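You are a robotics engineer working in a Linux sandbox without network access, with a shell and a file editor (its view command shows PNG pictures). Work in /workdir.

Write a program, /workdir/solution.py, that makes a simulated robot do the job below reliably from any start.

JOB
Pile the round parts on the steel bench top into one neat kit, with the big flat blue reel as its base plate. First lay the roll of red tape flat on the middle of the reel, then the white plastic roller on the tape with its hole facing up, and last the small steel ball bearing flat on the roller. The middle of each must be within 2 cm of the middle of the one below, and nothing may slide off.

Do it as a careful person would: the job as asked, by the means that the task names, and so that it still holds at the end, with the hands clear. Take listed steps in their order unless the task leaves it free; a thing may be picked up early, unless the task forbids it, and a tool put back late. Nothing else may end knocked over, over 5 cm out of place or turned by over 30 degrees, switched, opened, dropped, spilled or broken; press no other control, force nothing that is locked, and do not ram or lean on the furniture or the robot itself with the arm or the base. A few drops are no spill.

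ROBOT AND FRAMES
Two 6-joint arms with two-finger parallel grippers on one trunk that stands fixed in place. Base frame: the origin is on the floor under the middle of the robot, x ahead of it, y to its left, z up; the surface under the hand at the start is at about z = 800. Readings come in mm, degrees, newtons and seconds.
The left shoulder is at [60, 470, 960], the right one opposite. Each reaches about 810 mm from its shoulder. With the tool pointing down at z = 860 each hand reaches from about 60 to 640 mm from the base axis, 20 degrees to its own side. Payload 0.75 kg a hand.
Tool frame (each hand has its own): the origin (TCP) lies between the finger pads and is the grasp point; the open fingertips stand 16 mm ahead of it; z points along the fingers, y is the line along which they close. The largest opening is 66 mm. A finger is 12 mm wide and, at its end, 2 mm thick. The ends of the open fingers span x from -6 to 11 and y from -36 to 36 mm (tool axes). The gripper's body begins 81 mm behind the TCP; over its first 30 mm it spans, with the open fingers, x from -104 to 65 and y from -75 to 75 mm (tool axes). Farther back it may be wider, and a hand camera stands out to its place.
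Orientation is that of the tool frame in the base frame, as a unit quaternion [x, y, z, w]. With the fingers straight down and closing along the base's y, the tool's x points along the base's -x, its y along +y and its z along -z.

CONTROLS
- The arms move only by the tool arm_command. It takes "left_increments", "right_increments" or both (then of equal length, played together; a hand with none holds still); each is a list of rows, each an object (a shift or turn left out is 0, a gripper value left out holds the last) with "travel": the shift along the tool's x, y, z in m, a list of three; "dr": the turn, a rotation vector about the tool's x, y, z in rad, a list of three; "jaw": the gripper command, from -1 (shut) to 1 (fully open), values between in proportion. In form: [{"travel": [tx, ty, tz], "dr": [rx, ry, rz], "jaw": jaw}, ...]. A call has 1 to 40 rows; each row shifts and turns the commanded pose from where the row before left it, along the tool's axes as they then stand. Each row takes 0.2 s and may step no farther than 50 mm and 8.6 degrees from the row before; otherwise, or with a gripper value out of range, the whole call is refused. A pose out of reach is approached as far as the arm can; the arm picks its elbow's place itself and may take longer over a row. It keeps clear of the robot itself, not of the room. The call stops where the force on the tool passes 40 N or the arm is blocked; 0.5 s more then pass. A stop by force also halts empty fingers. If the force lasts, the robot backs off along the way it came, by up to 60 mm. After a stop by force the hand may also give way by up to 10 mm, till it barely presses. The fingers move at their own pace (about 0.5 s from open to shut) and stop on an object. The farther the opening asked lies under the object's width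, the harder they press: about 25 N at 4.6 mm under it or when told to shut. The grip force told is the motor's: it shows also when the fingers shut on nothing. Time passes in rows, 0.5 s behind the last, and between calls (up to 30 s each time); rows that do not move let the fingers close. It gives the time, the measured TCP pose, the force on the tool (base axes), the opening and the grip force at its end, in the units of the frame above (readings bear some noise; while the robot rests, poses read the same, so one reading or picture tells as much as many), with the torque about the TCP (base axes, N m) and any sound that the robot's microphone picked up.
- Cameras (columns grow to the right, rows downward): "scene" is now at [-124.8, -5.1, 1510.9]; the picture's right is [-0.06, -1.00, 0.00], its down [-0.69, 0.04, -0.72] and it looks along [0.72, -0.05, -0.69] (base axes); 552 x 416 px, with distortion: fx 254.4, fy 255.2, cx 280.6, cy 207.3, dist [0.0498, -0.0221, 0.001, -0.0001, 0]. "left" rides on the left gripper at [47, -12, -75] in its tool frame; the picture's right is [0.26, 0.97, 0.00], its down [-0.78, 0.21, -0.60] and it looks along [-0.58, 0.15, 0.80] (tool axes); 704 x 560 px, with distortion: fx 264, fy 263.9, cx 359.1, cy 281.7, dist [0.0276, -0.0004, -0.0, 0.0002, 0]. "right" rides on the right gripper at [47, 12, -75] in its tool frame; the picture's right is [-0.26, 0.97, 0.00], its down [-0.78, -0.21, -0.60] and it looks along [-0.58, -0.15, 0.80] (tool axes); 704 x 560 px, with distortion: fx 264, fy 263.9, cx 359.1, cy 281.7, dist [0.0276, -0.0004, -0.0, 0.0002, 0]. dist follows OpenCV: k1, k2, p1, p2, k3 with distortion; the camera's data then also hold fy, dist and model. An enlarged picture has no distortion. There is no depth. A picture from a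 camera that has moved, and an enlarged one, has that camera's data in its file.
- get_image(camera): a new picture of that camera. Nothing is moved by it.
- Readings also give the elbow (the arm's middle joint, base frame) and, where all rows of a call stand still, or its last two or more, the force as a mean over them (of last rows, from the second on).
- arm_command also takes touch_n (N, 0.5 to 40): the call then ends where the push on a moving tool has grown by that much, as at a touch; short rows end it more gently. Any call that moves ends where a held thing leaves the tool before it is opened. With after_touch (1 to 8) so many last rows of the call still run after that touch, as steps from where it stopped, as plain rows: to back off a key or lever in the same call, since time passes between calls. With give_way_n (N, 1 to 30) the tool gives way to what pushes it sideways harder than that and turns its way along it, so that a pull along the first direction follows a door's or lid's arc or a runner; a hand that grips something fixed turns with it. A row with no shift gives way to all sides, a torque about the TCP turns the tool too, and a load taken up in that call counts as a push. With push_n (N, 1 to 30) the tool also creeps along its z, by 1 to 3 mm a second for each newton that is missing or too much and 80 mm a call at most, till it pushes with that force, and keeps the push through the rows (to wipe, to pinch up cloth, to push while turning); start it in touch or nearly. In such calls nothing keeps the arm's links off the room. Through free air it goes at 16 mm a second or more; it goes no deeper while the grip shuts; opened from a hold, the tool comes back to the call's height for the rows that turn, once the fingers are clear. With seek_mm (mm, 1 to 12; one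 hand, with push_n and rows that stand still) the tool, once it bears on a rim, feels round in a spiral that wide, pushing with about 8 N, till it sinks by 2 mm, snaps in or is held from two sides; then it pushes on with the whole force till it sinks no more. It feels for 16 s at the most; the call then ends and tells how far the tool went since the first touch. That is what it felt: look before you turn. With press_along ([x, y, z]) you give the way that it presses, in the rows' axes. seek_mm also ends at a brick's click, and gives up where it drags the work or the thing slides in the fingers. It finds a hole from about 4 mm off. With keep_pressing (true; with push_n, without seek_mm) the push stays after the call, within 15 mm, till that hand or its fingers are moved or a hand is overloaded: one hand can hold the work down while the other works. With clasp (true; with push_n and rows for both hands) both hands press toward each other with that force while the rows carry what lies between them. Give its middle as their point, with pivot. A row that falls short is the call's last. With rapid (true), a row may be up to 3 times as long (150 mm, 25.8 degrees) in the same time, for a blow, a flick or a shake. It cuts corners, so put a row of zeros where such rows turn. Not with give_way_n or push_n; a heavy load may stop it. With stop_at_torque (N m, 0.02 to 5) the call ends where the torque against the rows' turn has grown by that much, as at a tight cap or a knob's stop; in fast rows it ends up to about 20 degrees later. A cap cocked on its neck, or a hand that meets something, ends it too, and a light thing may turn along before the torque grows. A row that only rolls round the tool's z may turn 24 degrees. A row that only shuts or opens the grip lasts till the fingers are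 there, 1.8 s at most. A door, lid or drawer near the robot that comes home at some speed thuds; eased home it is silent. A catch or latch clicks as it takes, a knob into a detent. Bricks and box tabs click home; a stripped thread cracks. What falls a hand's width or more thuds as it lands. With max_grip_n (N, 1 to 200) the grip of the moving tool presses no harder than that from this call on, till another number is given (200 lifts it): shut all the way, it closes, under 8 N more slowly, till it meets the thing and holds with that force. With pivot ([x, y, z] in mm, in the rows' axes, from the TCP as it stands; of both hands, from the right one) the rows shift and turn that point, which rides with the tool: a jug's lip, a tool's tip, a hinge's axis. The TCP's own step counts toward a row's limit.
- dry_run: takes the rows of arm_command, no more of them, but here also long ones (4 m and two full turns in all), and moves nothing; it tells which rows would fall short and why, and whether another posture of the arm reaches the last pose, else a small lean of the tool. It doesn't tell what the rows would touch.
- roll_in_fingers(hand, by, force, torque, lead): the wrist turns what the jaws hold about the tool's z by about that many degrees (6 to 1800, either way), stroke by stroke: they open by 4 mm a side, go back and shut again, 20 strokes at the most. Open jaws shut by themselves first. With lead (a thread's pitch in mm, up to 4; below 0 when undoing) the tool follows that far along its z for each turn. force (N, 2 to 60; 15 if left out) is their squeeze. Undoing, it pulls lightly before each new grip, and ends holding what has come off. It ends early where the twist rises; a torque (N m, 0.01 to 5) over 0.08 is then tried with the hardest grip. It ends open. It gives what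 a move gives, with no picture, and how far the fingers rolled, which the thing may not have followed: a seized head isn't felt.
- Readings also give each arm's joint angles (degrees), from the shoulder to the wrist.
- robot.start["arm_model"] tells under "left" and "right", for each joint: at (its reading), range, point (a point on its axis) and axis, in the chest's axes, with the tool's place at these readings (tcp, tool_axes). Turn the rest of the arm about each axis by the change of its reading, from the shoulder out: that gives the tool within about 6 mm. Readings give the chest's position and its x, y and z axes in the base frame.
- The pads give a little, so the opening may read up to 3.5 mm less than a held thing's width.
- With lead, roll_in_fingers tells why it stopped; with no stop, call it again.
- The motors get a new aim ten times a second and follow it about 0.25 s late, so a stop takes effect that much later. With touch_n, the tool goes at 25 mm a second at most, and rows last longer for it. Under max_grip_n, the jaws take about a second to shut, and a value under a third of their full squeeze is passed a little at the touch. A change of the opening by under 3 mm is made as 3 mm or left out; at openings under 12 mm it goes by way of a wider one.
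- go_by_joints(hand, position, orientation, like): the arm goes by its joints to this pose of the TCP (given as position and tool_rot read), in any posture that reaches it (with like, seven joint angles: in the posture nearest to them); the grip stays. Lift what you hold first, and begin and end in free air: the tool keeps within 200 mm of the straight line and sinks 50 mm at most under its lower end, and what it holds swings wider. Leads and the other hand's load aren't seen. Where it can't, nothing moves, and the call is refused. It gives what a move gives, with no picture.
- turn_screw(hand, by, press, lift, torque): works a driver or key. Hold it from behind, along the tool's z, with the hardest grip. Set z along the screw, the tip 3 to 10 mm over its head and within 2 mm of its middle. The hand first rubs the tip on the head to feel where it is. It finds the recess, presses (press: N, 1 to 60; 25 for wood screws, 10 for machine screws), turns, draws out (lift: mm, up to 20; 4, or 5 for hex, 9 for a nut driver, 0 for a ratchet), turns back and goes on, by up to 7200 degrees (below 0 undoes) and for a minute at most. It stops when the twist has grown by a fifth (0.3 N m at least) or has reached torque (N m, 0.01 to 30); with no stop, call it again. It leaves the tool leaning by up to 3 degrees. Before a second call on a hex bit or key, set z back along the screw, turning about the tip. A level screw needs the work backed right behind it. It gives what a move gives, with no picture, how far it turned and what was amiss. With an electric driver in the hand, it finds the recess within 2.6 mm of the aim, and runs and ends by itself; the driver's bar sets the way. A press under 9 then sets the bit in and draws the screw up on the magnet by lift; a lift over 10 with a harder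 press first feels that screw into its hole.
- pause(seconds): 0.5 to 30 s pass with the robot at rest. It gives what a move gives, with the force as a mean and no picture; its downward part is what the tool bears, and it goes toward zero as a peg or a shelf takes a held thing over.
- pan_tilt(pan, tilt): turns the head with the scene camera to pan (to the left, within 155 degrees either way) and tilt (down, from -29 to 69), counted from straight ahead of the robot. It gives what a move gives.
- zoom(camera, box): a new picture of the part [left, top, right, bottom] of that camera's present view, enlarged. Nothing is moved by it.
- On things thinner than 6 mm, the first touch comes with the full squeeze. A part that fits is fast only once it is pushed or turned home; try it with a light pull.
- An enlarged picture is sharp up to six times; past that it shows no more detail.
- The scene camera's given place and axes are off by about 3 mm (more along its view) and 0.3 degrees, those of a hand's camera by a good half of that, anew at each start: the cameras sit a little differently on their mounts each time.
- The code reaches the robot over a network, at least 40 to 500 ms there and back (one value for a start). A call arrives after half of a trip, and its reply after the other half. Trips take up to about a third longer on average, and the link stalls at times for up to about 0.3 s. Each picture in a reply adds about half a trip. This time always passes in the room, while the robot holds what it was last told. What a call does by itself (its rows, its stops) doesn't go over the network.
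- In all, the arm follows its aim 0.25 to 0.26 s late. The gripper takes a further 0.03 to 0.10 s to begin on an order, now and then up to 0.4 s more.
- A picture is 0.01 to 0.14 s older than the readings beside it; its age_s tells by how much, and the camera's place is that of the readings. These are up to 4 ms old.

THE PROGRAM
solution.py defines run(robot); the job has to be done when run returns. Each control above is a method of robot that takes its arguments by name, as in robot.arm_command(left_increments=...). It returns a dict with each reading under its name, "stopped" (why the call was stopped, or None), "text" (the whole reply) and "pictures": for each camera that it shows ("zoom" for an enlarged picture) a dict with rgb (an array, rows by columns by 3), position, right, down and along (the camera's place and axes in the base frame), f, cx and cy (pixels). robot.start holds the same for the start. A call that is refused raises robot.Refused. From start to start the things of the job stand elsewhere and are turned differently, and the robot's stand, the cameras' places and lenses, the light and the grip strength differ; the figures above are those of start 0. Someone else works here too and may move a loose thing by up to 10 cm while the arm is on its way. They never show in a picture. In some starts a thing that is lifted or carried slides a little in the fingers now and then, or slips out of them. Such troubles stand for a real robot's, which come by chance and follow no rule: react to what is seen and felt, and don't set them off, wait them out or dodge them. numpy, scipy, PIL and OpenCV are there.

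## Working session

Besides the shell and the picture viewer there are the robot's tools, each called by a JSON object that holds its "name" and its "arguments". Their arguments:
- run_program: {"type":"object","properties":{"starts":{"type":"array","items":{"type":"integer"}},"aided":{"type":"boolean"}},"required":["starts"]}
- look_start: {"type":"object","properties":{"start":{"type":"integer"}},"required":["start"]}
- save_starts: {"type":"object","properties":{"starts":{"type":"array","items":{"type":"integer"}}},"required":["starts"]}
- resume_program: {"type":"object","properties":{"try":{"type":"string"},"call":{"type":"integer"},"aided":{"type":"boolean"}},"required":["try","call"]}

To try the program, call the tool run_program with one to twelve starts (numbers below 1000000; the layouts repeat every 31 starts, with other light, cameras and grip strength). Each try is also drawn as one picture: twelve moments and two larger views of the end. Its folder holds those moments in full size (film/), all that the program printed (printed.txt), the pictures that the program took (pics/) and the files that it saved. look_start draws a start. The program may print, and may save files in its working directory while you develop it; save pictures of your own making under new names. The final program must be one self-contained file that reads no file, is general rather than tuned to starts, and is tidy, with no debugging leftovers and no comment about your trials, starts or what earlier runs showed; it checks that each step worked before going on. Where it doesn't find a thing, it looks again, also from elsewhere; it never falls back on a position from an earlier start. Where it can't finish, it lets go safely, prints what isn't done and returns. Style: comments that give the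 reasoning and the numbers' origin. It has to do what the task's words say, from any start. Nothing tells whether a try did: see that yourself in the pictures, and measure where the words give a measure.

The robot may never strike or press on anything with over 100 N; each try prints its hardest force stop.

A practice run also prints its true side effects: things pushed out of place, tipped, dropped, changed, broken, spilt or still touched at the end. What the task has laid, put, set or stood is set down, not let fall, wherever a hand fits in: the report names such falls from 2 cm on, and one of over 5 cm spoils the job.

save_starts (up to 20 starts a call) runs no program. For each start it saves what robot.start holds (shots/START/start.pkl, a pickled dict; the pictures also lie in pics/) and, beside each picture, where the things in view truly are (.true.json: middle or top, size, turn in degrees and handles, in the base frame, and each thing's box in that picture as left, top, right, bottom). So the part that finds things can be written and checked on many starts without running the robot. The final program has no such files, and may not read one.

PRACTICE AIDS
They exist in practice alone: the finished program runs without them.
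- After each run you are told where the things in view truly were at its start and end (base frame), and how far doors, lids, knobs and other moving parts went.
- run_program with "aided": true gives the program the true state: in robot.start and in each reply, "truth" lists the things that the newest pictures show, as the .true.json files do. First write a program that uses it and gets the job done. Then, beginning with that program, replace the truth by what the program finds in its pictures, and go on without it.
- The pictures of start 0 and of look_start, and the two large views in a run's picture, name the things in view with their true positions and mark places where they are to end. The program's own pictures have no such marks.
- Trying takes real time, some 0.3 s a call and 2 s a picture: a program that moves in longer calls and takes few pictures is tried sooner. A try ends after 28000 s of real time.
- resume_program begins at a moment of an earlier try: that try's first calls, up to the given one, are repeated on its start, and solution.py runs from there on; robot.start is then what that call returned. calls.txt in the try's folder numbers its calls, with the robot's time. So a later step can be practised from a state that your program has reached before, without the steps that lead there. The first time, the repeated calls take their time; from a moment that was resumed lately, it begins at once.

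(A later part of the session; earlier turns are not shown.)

View /tmp/a.png

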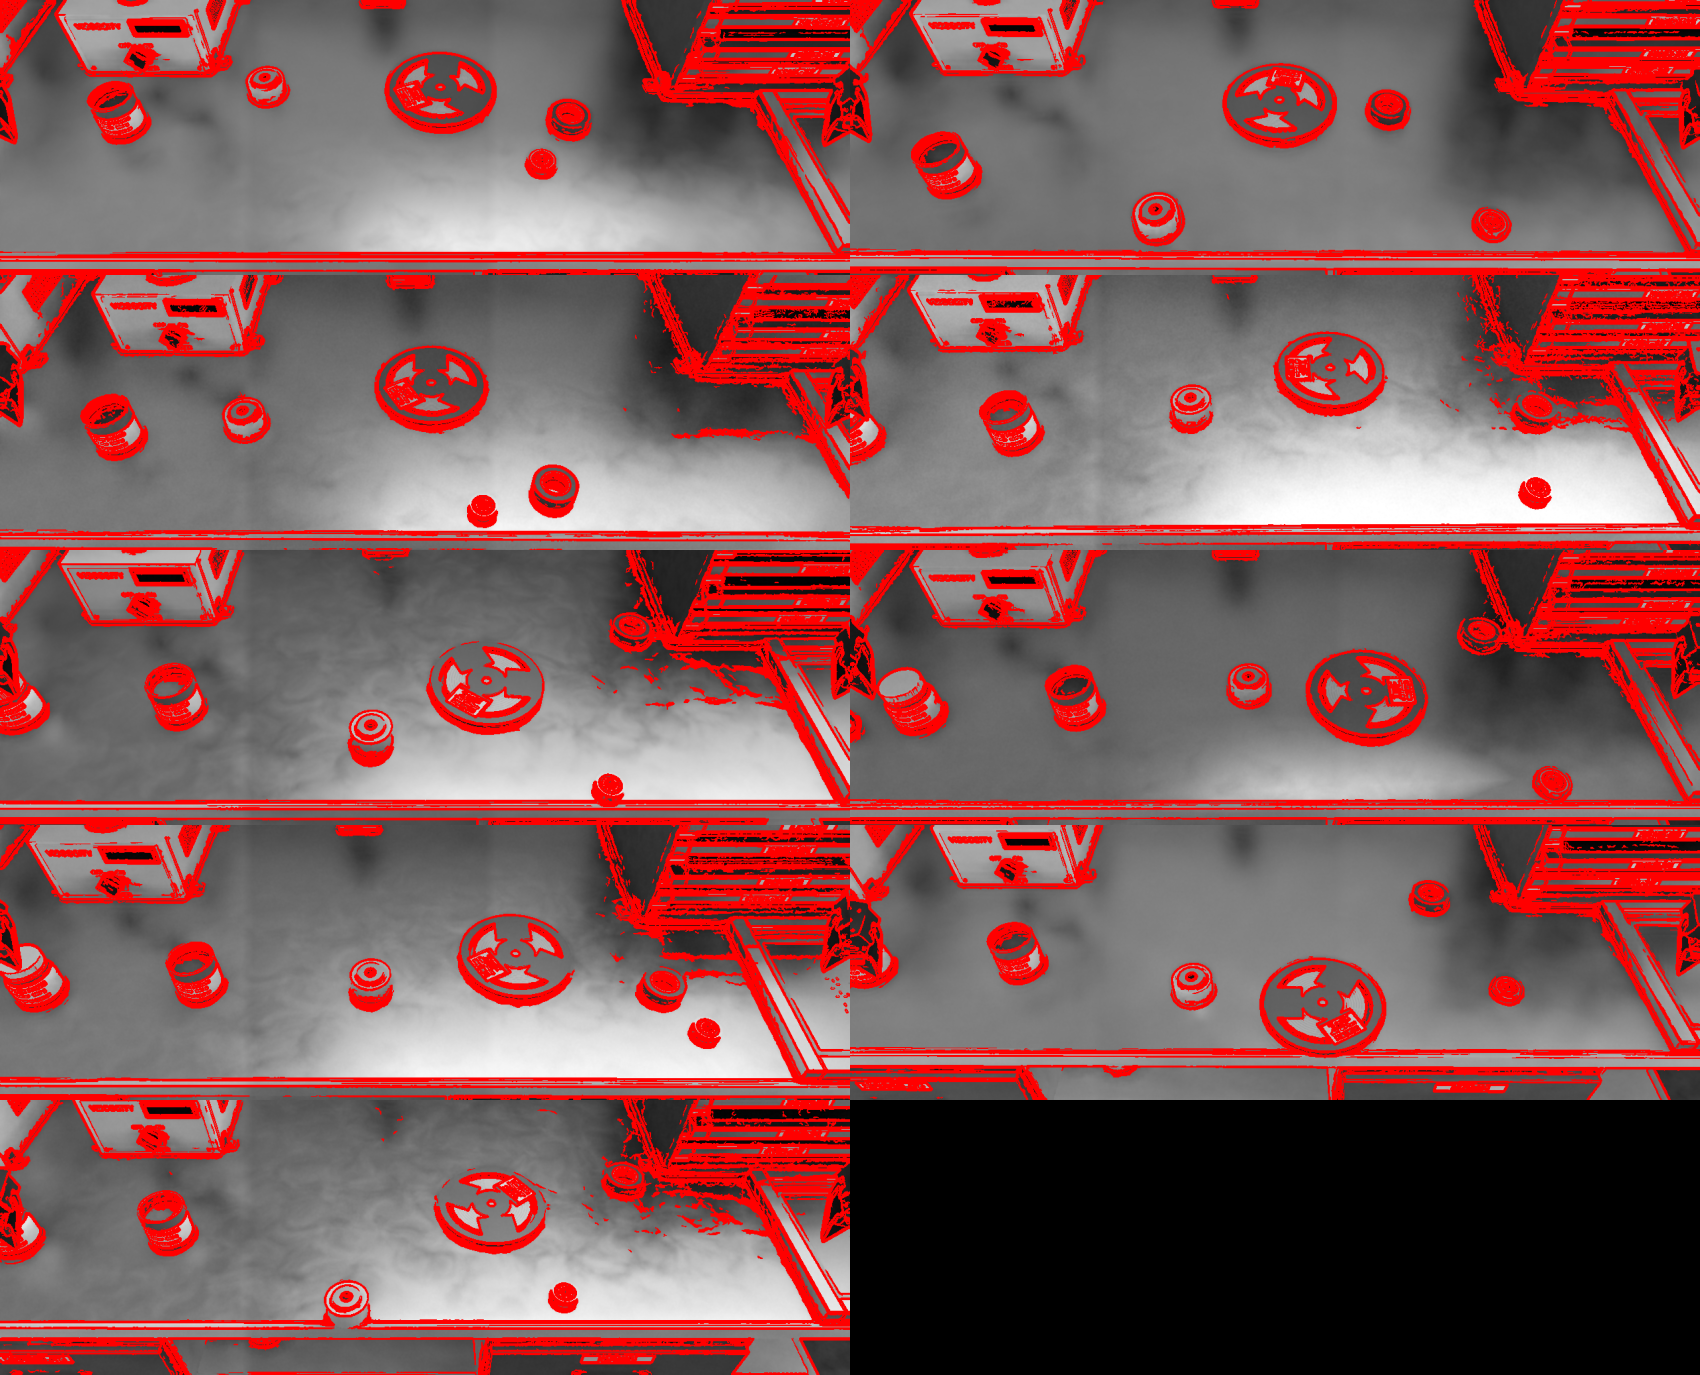

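```bash
cd /workdir; ls -la . dev runs; cat dev/p1_vision.py
```

```text
.:
total 44
drwxr-xr-x  7 agent agent  4096 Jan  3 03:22 .
drwxr-xr-x 22 root  root   4096 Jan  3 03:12 ..
drwxr-xr-x  2 agent agent  4096 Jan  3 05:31 dev
drwxr-xr-x  2 agent agent  4096 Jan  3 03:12 pics
drwxr-xr-x 14 agent agent  4096 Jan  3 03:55 runs
drwxr-xr-x 33 agent agent  4096 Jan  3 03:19 shots
-rw-r--r--  1 agent agent 14599 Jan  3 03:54 solution.py
drwxr-xr-x  3 agent agent  4096 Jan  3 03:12 start0

dev:
total 52
drwxr-xr-x 2 agent agent  4096 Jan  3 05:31 .
drwxr-xr-x 7 agent agent  4096 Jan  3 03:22 ..
-rw-r--r-- 1 agent agent  5313 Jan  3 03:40 arm.py
-rw-r--r-- 1 agent agent   906 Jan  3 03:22 base.py
-rw-r--r-- 1 agent agent  1101 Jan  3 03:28 cam.py
-rw-r--r-- 1 agent agent   622 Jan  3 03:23 mont.py
-rw-r--r-- 1 agent agent 13486 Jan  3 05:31 p1_vision.py
-rw-r--r-- 1 agent agent  7868 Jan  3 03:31 vis.py

runs:
total 56
drwxr-xr-x 14 agent agent 4096 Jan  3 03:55 .
drwxr-xr-x  7 agent agent 4096 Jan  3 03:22 ..
drwxr-xr-x  4 agent agent 4096 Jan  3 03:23 003_start0
drwxr-xr-x  4 agent agent 4096 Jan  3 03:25 004_start0
drwxr-xr-x  4 agent agent 4096 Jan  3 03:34 005_start3
drwxr-xr-x  4 agent agent 4096 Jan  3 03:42 006_start15
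drwxr-xr-x  4 agent agent 4096 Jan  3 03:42 006_start35
drwxr-xr-x  4 agent agent 4096 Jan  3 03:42 006_start41
drwxr-xr-x  4 agent agent 4096 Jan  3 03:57 007_start19
drwxr-xr-x  4 agent agent 4096 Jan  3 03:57 007_start24
drwxr-xr-x  4 agent agent 4096 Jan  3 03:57 007_start43
drwxr-xr-x  4 agent agent 4096 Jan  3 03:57 007_start52
drwxr-xr-x  4 agent agent 4096 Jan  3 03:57 007_start60
drwxr-xr-x  4 agent agent 4096 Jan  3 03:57 007_start75
"""Pile tape, roller and bearing on the reel.

The head camera surveys the bench and tells what is to be done next. The arm's readings are
millimetres and degrees off, while the gripper is only 4 mm wider than the tape, so every
grasp and set-down is steered by the hand's own camera: the parts are cylinders of known
size, and one picture of their rims gives their place and the hand's true lean.
Lengths are in mm, in the base frame unless a name says otherwise.
"""
from collections import namedtuple

import cv2
import numpy as np
from scipy.spatial.transform import Rotation

BENCH = 800.0  # height of the bench top, from the robot's description
UP = np.array([0.0, 0.0, 1.0])


class Trouble(Exception):
    """A step did not work: the hands withdraw and the bench is surveyed anew."""


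def unit(v):
    return v / np.linalg.norm(v, axis=-1, keepdims=True)


def turn(rotvec):
    return Rotation.from_rotvec(rotvec).as_matrix()


def rotvec_of(matrix):
    return Rotation.from_matrix(matrix).as_rotvec()


def turn_between(a, b):
    """The smallest rotation that takes the unit vector a to b."""
    axis = np.cross(a, b)
    sine = np.linalg.norm(axis)
    return turn(axis / (sine + 1e-12) * np.arctan2(sine, a @ b))


def apart(a, b):
    """Horizontal distance."""
    return np.linalg.norm((a - b)[..., :2], axis=-1)


def slope(axis):
    """Degrees between an axis and the vertical."""
    return np.degrees(np.arccos(np.clip(axis[2], -1, 1)))


# ---------------------------------------------------------------------------- the parts

# A circular edge of a part. It lies `far` below the top face on the side away from the camera
# and `near` below it on the camera's side (a silhouette changes to the bottom rim there; None:
# not usable). Going outward, the picture's `plane` rises (sign 1), falls (-1) or does either (0).
Rim = namedtuple('Rim', 'radius far near plane sign')
# The median of `plane` on a circle of the top face, as a share of the brightness there.
Tint = namedtuple('Tint', 'radius plane low high')
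# tip_gap: the fingertips stay this far above the part's underside, and so pinch it about at
# its middle. pinch: the part's axis crosses the pads this far ahead of the TCP.
Part = namedtuple('Part', 'name radius height rims tints tip_gap pinch')
# The middle of a part's top face, and the direction in which that face looks.
Seen = namedtuple('Seen', 'top axis')

# All sizes were measured in enlarged pictures; each part's most telling rim comes first.
REEL = Part('reel', 88.7, 12.0,
            (Rim(88.7, 0, 12, 'blue', -1), Rim(6.3, 0, 0, 'blue', 1)),
            (Tint(81, 'blue', 0.15, 9),), None, None)
TAPE = Part('tape', 31.0, 19.0,
            (Rim(20.4, 0, 0, 'red', 1), Rim(17.25, 0, 0, 'light', 1), Rim(30.9, 0, 19, 'red', -1)),
            (Tint(26, 'red', 0.3, 9),), 4.0, 8.0)
ROLLER = Part('roller', 29.8, 33.0,
              (Rim(7.7, 0, 0, 'light', 1), Rim(20.1, 0, None, 'light', 0), Rim(29.8, 3, 33, 'light', 0)),
              (Tint(12.8, 'red', -0.07, 0.07), Tint(12.8, 'blue', -0.12, 0.12)), 9.0, 6.0)
BEARING = Part('bearing', 20.0, 12.0,
               (Rim(14.7, 0, 0, 'red', -1), Rim(11.0, 0, 0, 'red', 1), Rim(7.6, 0, 0, 'light', 1)),
               (Tint(12.8, 'red', 0.1, 9), Tint(17.5, 'red', -9, 0.12)), 2.0, 11.0)
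KIT = (REEL, TAPE, ROLLER, BEARING)

ANGLES = np.linspace(0, 2 * np.pi, 72, endpoint=False)
CIRCLE = np.stack([np.cos(ANGLES), np.sin(ANGLES), 0 * ANGLES], 1)


# ---------------------------------------------------------------------------- pictures

class View:
    """A picture, split into brightness, redness and blueness, with its camera."""

    def __init__(self, picture):
        self.origin = np.array(picture['position'], float)
        self.axes = turn(rotvec_of(np.array([picture[k] for k in ('right', 'down', 'along')])))
        self.focal = np.array([picture['f'], picture.get('fy', picture['f'])])
        self.centre = np.array([picture['cx'], picture['cy']])
        self.distortion = picture.get('dist', np.zeros(5))
        rgb = cv2.GaussianBlur(np.asarray(picture['rgb'], np.float32), (0, 0), 0.8)
        self.size = np.array(rgb.shape[1::-1])
        # Most of what is neither dark, burnt out nor strongly coloured is the grey bench,
        # so its median colour is the camera's cast.
        some = rgb[::4, ::4].reshape(-1, 3)
        low, high = some.min(1), some.max(1)
        grey = some[(low > 0.72 * high) & (low > 50) & (high < 245)]
        if len(grey) > 100:
            rgb /= np.median(grey / grey.mean(1, keepdims=True), 0)
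        r, g, b = cv2.split(rgb)
        self.planes = {'light': (r + g + b) / 3, 'red': r - g, 'blue': b - r}

    def project(self, points):
        q = (points - self.origin) @ self.axes.T
        depth = np.maximum(q[..., 2], 1.0)
        x, y = np.clip(q[..., 0] / depth, -2, 2), np.clip(q[..., 1] / depth, -2, 2)
        k1, k2, p1, p2, k3 = self.distortion
        rr = x * x + y * y
        gain = 1 + rr * (k1 + rr * (k2 + rr * k3))
        xy = np.stack([x * gain + 2 * p1 * x * y + p2 * (rr + 2 * x * x),
                       y * gain + 2 * p2 * x * y + p1 * (rr + 2 * y * y)], -1)
        return xy * self.focal + self.centre

    def shows(self, pixels):
        return np.all((pixels >= 1) & (pixels <= self.size - 2), -1)

    def sample(self, plane, pixels):
        return cv2.remap(self.planes[plane], pixels.astype(np.float32), None, cv2.INTER_LINEAR,
                         borderMode=cv2.BORDER_REPLICATE)

    def at_height(self, point, z):
        """Where the line of sight through a point has the height z."""
        ray = point - self.origin
        return self.origin + ray * (z - self.origin[2]) / ray[2]


def find_edges(view, points, along, outward, plane, sign, reach):
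    """Look across an outline, `reach` pixels to each side, for the edge that belongs to it.

    Gives the outline's normals in the picture, the edges' offsets along them and their weights.
    """
    pixels = view.project(points)
    normal = unit(view.project(points + 0.2 * along) - pixels)[:, ::-1] * [1, -1]
    normal *= np.where(np.sum(normal * (view.project(points + 0.2 * outward) - pixels), 1) < 0, -1, 1)[:, None]
    steps = np.arange(-np.ceil(reach) - 1.5, np.ceil(reach) + 1.6, 0.5)
    lines = pixels[:, None] + steps[:, None] * normal[:, None]
    profile = view.sample(plane, lines)
    change = (profile[:, 4:] - profile[:, :-4]) / (view.sample('light', lines).max(1, keepdims=True) + 20)
    change = change * sign if sign else abs(change)
    before, here, after, at = change[:, :-2], change[:, 1:-1], change[:, 2:], steps[3:-3]
    peaks = here * ((here >= before) & (here > after))
    best = np.arange(len(points)), np.argmax(peaks * np.exp(-0.5 * (at / reach) ** 2), 1)
    curve = np.minimum(before[best] - 2 * here[best] + after[best], -1e-9)
    offset = at[best[1]] + np.clip(0.25 * (before[best] - after[best]) / curve, -0.5, 0.5)
    # Grain makes changes of up to about 2 % of the brightness; from 10 % on an edge is sure.
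    weight = np.minimum(peaks[best] / 0.1, 1) * (peaks[best] > 0.025) * view.shows(pixels)
    return normal, offset, weight


def edge_step(view, points, moves, edges, spread, drift, reach):
    """One robust least-squares step that brings an outline onto its edges.

    moves: how the points shift per unit of each unknown; spread: how far each unknown may be
    from its first guess; drift: how far it is by now. Gives the step and the misses in pixels.
    """
    normal, offset, weight = edges
    pixels = view.project(points)
    gain = np.stack([np.sum((view.project(points + 0.1 * m) - pixels) * normal, 1) / 0.1 for m in moves], 1)
    prior = 1 / np.asarray(spread, float) ** 2
    step = np.zeros(len(moves))
    for width in (reach / 2, reach / 3, reach / 4):
        trust = weight / (1 + ((offset - gain @ step) / max(width, 0.6)) ** 2) ** 2
        step = np.linalg.solve((gain.T * trust) @ gain + np.diag(prior), gain.T @ (trust * offset) - prior * drift)
    return step, np.where(weight > 0, abs(offset - gain @ step), np.inf)


def fit(view, rims, guess, spread, reaches=(6, 4, 3, 2, 1.5, 1, 1)):
    """Fit a part's rims to a picture; spread is (mm sideways, mm in height, degrees of tilt).

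    Gives the pose and, for each rim, the share of it that lies on an edge.
    """
    top, axis = guess
    for reach in reaches:
        frame = turn_between(UP, axis)
        per_mm = view.focal[0] / np.linalg.norm(top - view.origin)
        pixels = max(2.5, reach * per_mm)
        spokes, edges = [], []
        for rim in rims:
            out = CIRCLE @ frame.T
            facing = out @ (view.origin - top) > rim.radius
            if rim.near is None:
                out, facing = out[~facing], facing[~facing]
            spokes.append(rim.radius * out - np.where(facing, rim.near or 0, rim.far)[:, None] * axis)
            edges.append(find_edges(view, top + spokes[-1], np.cross(axis, out), out, rim.plane, rim.sign, pixels))
        every, sideways = np.vstack(spokes), frame.T[:2]
        moves = [*np.eye(3), *(np.cross(s, every) * np.radians(1) for s in sideways)]
        drift = np.r_[top - guess.top, np.degrees(sideways @ np.cross(guess.axis, axis))]
        step, miss = edge_step(view, top + every, moves, [np.concatenate(e) for e in zip(*edges)],
                               np.repeat(spread, (2, 1, 2)), drift, pixels)
        top, axis = top + step[:3], turn(np.radians(step[3:]) @ sideways) @ axis
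    hits = np.split(miss < max(1.0, 0.35 * per_mm), np.cumsum([len(s) for s in spokes])[:-1])
    return Seen(top, axis), np.array([h.mean() for h in hits])


def ring_search(view, part, around, span):
    """Places in the plane of `around`, within span, whose edges run like the part's top face."""
    cell = 3.0 if part is REEL else 1.0
    counts = ((np.broadcast_to(span, 2) + part.radius) / cell).astype(int) + 4
    x, y = np.meshgrid(*(np.arange(-n, n + 1) * cell for n in counts), indexing='ij')
    grid = around.top + np.stack([x, y, 0 * x], -1) @ turn_between(UP, around.axis).T
    pixels = view.project(grid)
    grain = 0.025 * (cv2.dilate(view.sample('light', pixels), np.ones((5, 5))) + 20)
    rims = [rim for rim in part.rims if rim.sign]
    score = np.zeros(x.shape, np.float32)
    for rim in rims:
        # Gradients are scaled to unit length, so a whole faint ring beats a piece of a strong one.
        gx, gy = np.gradient(cv2.GaussianBlur(view.sample(rim.plane, pixels), (0, 0), 0.9))
        scale = (view.shows(pixels) / np.sqrt(gx * gx + gy * gy + grain * grain)).astype(np.float32)
        n = int(rim.radius / cell) + 3
        kx, ky = np.mgrid[-n:n + 1, -n:n + 1]
        rho = np.hypot(kx, ky) + 1e-6
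        ring = np.exp(-0.5 * ((rho - rim.radius / cell) / 0.7) ** 2)
        ring *= rim.sign * rim.radius / (sum(r.radius for r in rims) * ring.sum() * rho)
        score += cv2.filter2D(gx * scale, -1, ring * kx) + cv2.filter2D(gy * scale, -1, ring * ky)
    peaks = score == cv2.dilate(score, np.ones((11, 11)))
    return [(score[peaks][i], Seen(grid[peaks][i], around.axis)) for i in np.argsort(-score[peaks])[:5]]


def has_colours(view, part, seen):
    def on_circle(plane, radius):
        pixels = view.project(seen.top + radius * CIRCLE @ turn_between(UP, seen.axis).T)
        shown = view.shows(pixels)
        return np.median(view.sample(plane, pixels[None])[0][shown]) if shown.any() else np.nan

    if part is ROLLER and not on_circle('light', 4) < 0.6 * on_circle('light', 12):
        return False  # no dark hole in the hub
    return all(t.low < on_circle(t.plane, t.radius) / (on_circle('light', t.radius) + 10) < t.high
               for t in part.tints)


def recognise(view, part, guesses, spread):
    """The best fit from these guesses that has the part's rims and colours, or None."""
    best, best_share = None, 0
    for guess in guesses:
        seen, shares = fit(view, part.rims, guess, spread)
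        # Fingers hide up to a third of a small part, and twice as much of the reel.
        enough = shares[0] > 0.3 if part is REEL else shares[0] > 0.55 and shares.mean() > 0.5
        if enough and shares.mean() > best_share and has_colours(view, part, seen):
            best, best_share = seen, shares.mean()
    return best


def search(view, part, planes, span, spread):
    """Find a part anywhere within span in one of these planes."""
    found = sorted((f for plane in planes for f in ring_search(view, part, plane, span)), key=lambda f: -f[0])
    return recognise(view, part, [guess for _, guess in found[:8]], spread)


def stitch(tiles):
    """Join enlarged pictures that lie side by side; they share the camera's place and axes."""
    first, last = tiles[0], tiles[-1]
    height, width = first['rgb'].shape[:2]
    total = int((width - 2 - last['cx']) * first['f'] / last['f'] + first['cx'])
    rgb = np.zeros((height - 2, total, 3), np.float32)
    for tile in tiles:
        k = first['f'] / tile['f']
        shift = np.array([[k, 0, first['cx'] - k * tile['cx']], [0, k, first['cy'] - k * tile['cy']]])
        warped = cv2.warpAffine(tile['rgb'].astype(np.float32), shift, (total, height - 2),
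                                flags=cv2.INTER_CUBIC, borderMode=cv2.BORDER_REPLICATE)
        # A slow blend, lest a seam be taken for the edge of a thing.
        share = 1 if tile is first else np.clip((np.arange(total) - shift[0, 2]) / 16, 0, 1)[:, None]
        rgb += share * (warped - rgb)
    return View({**first, 'rgb': rgb})
```

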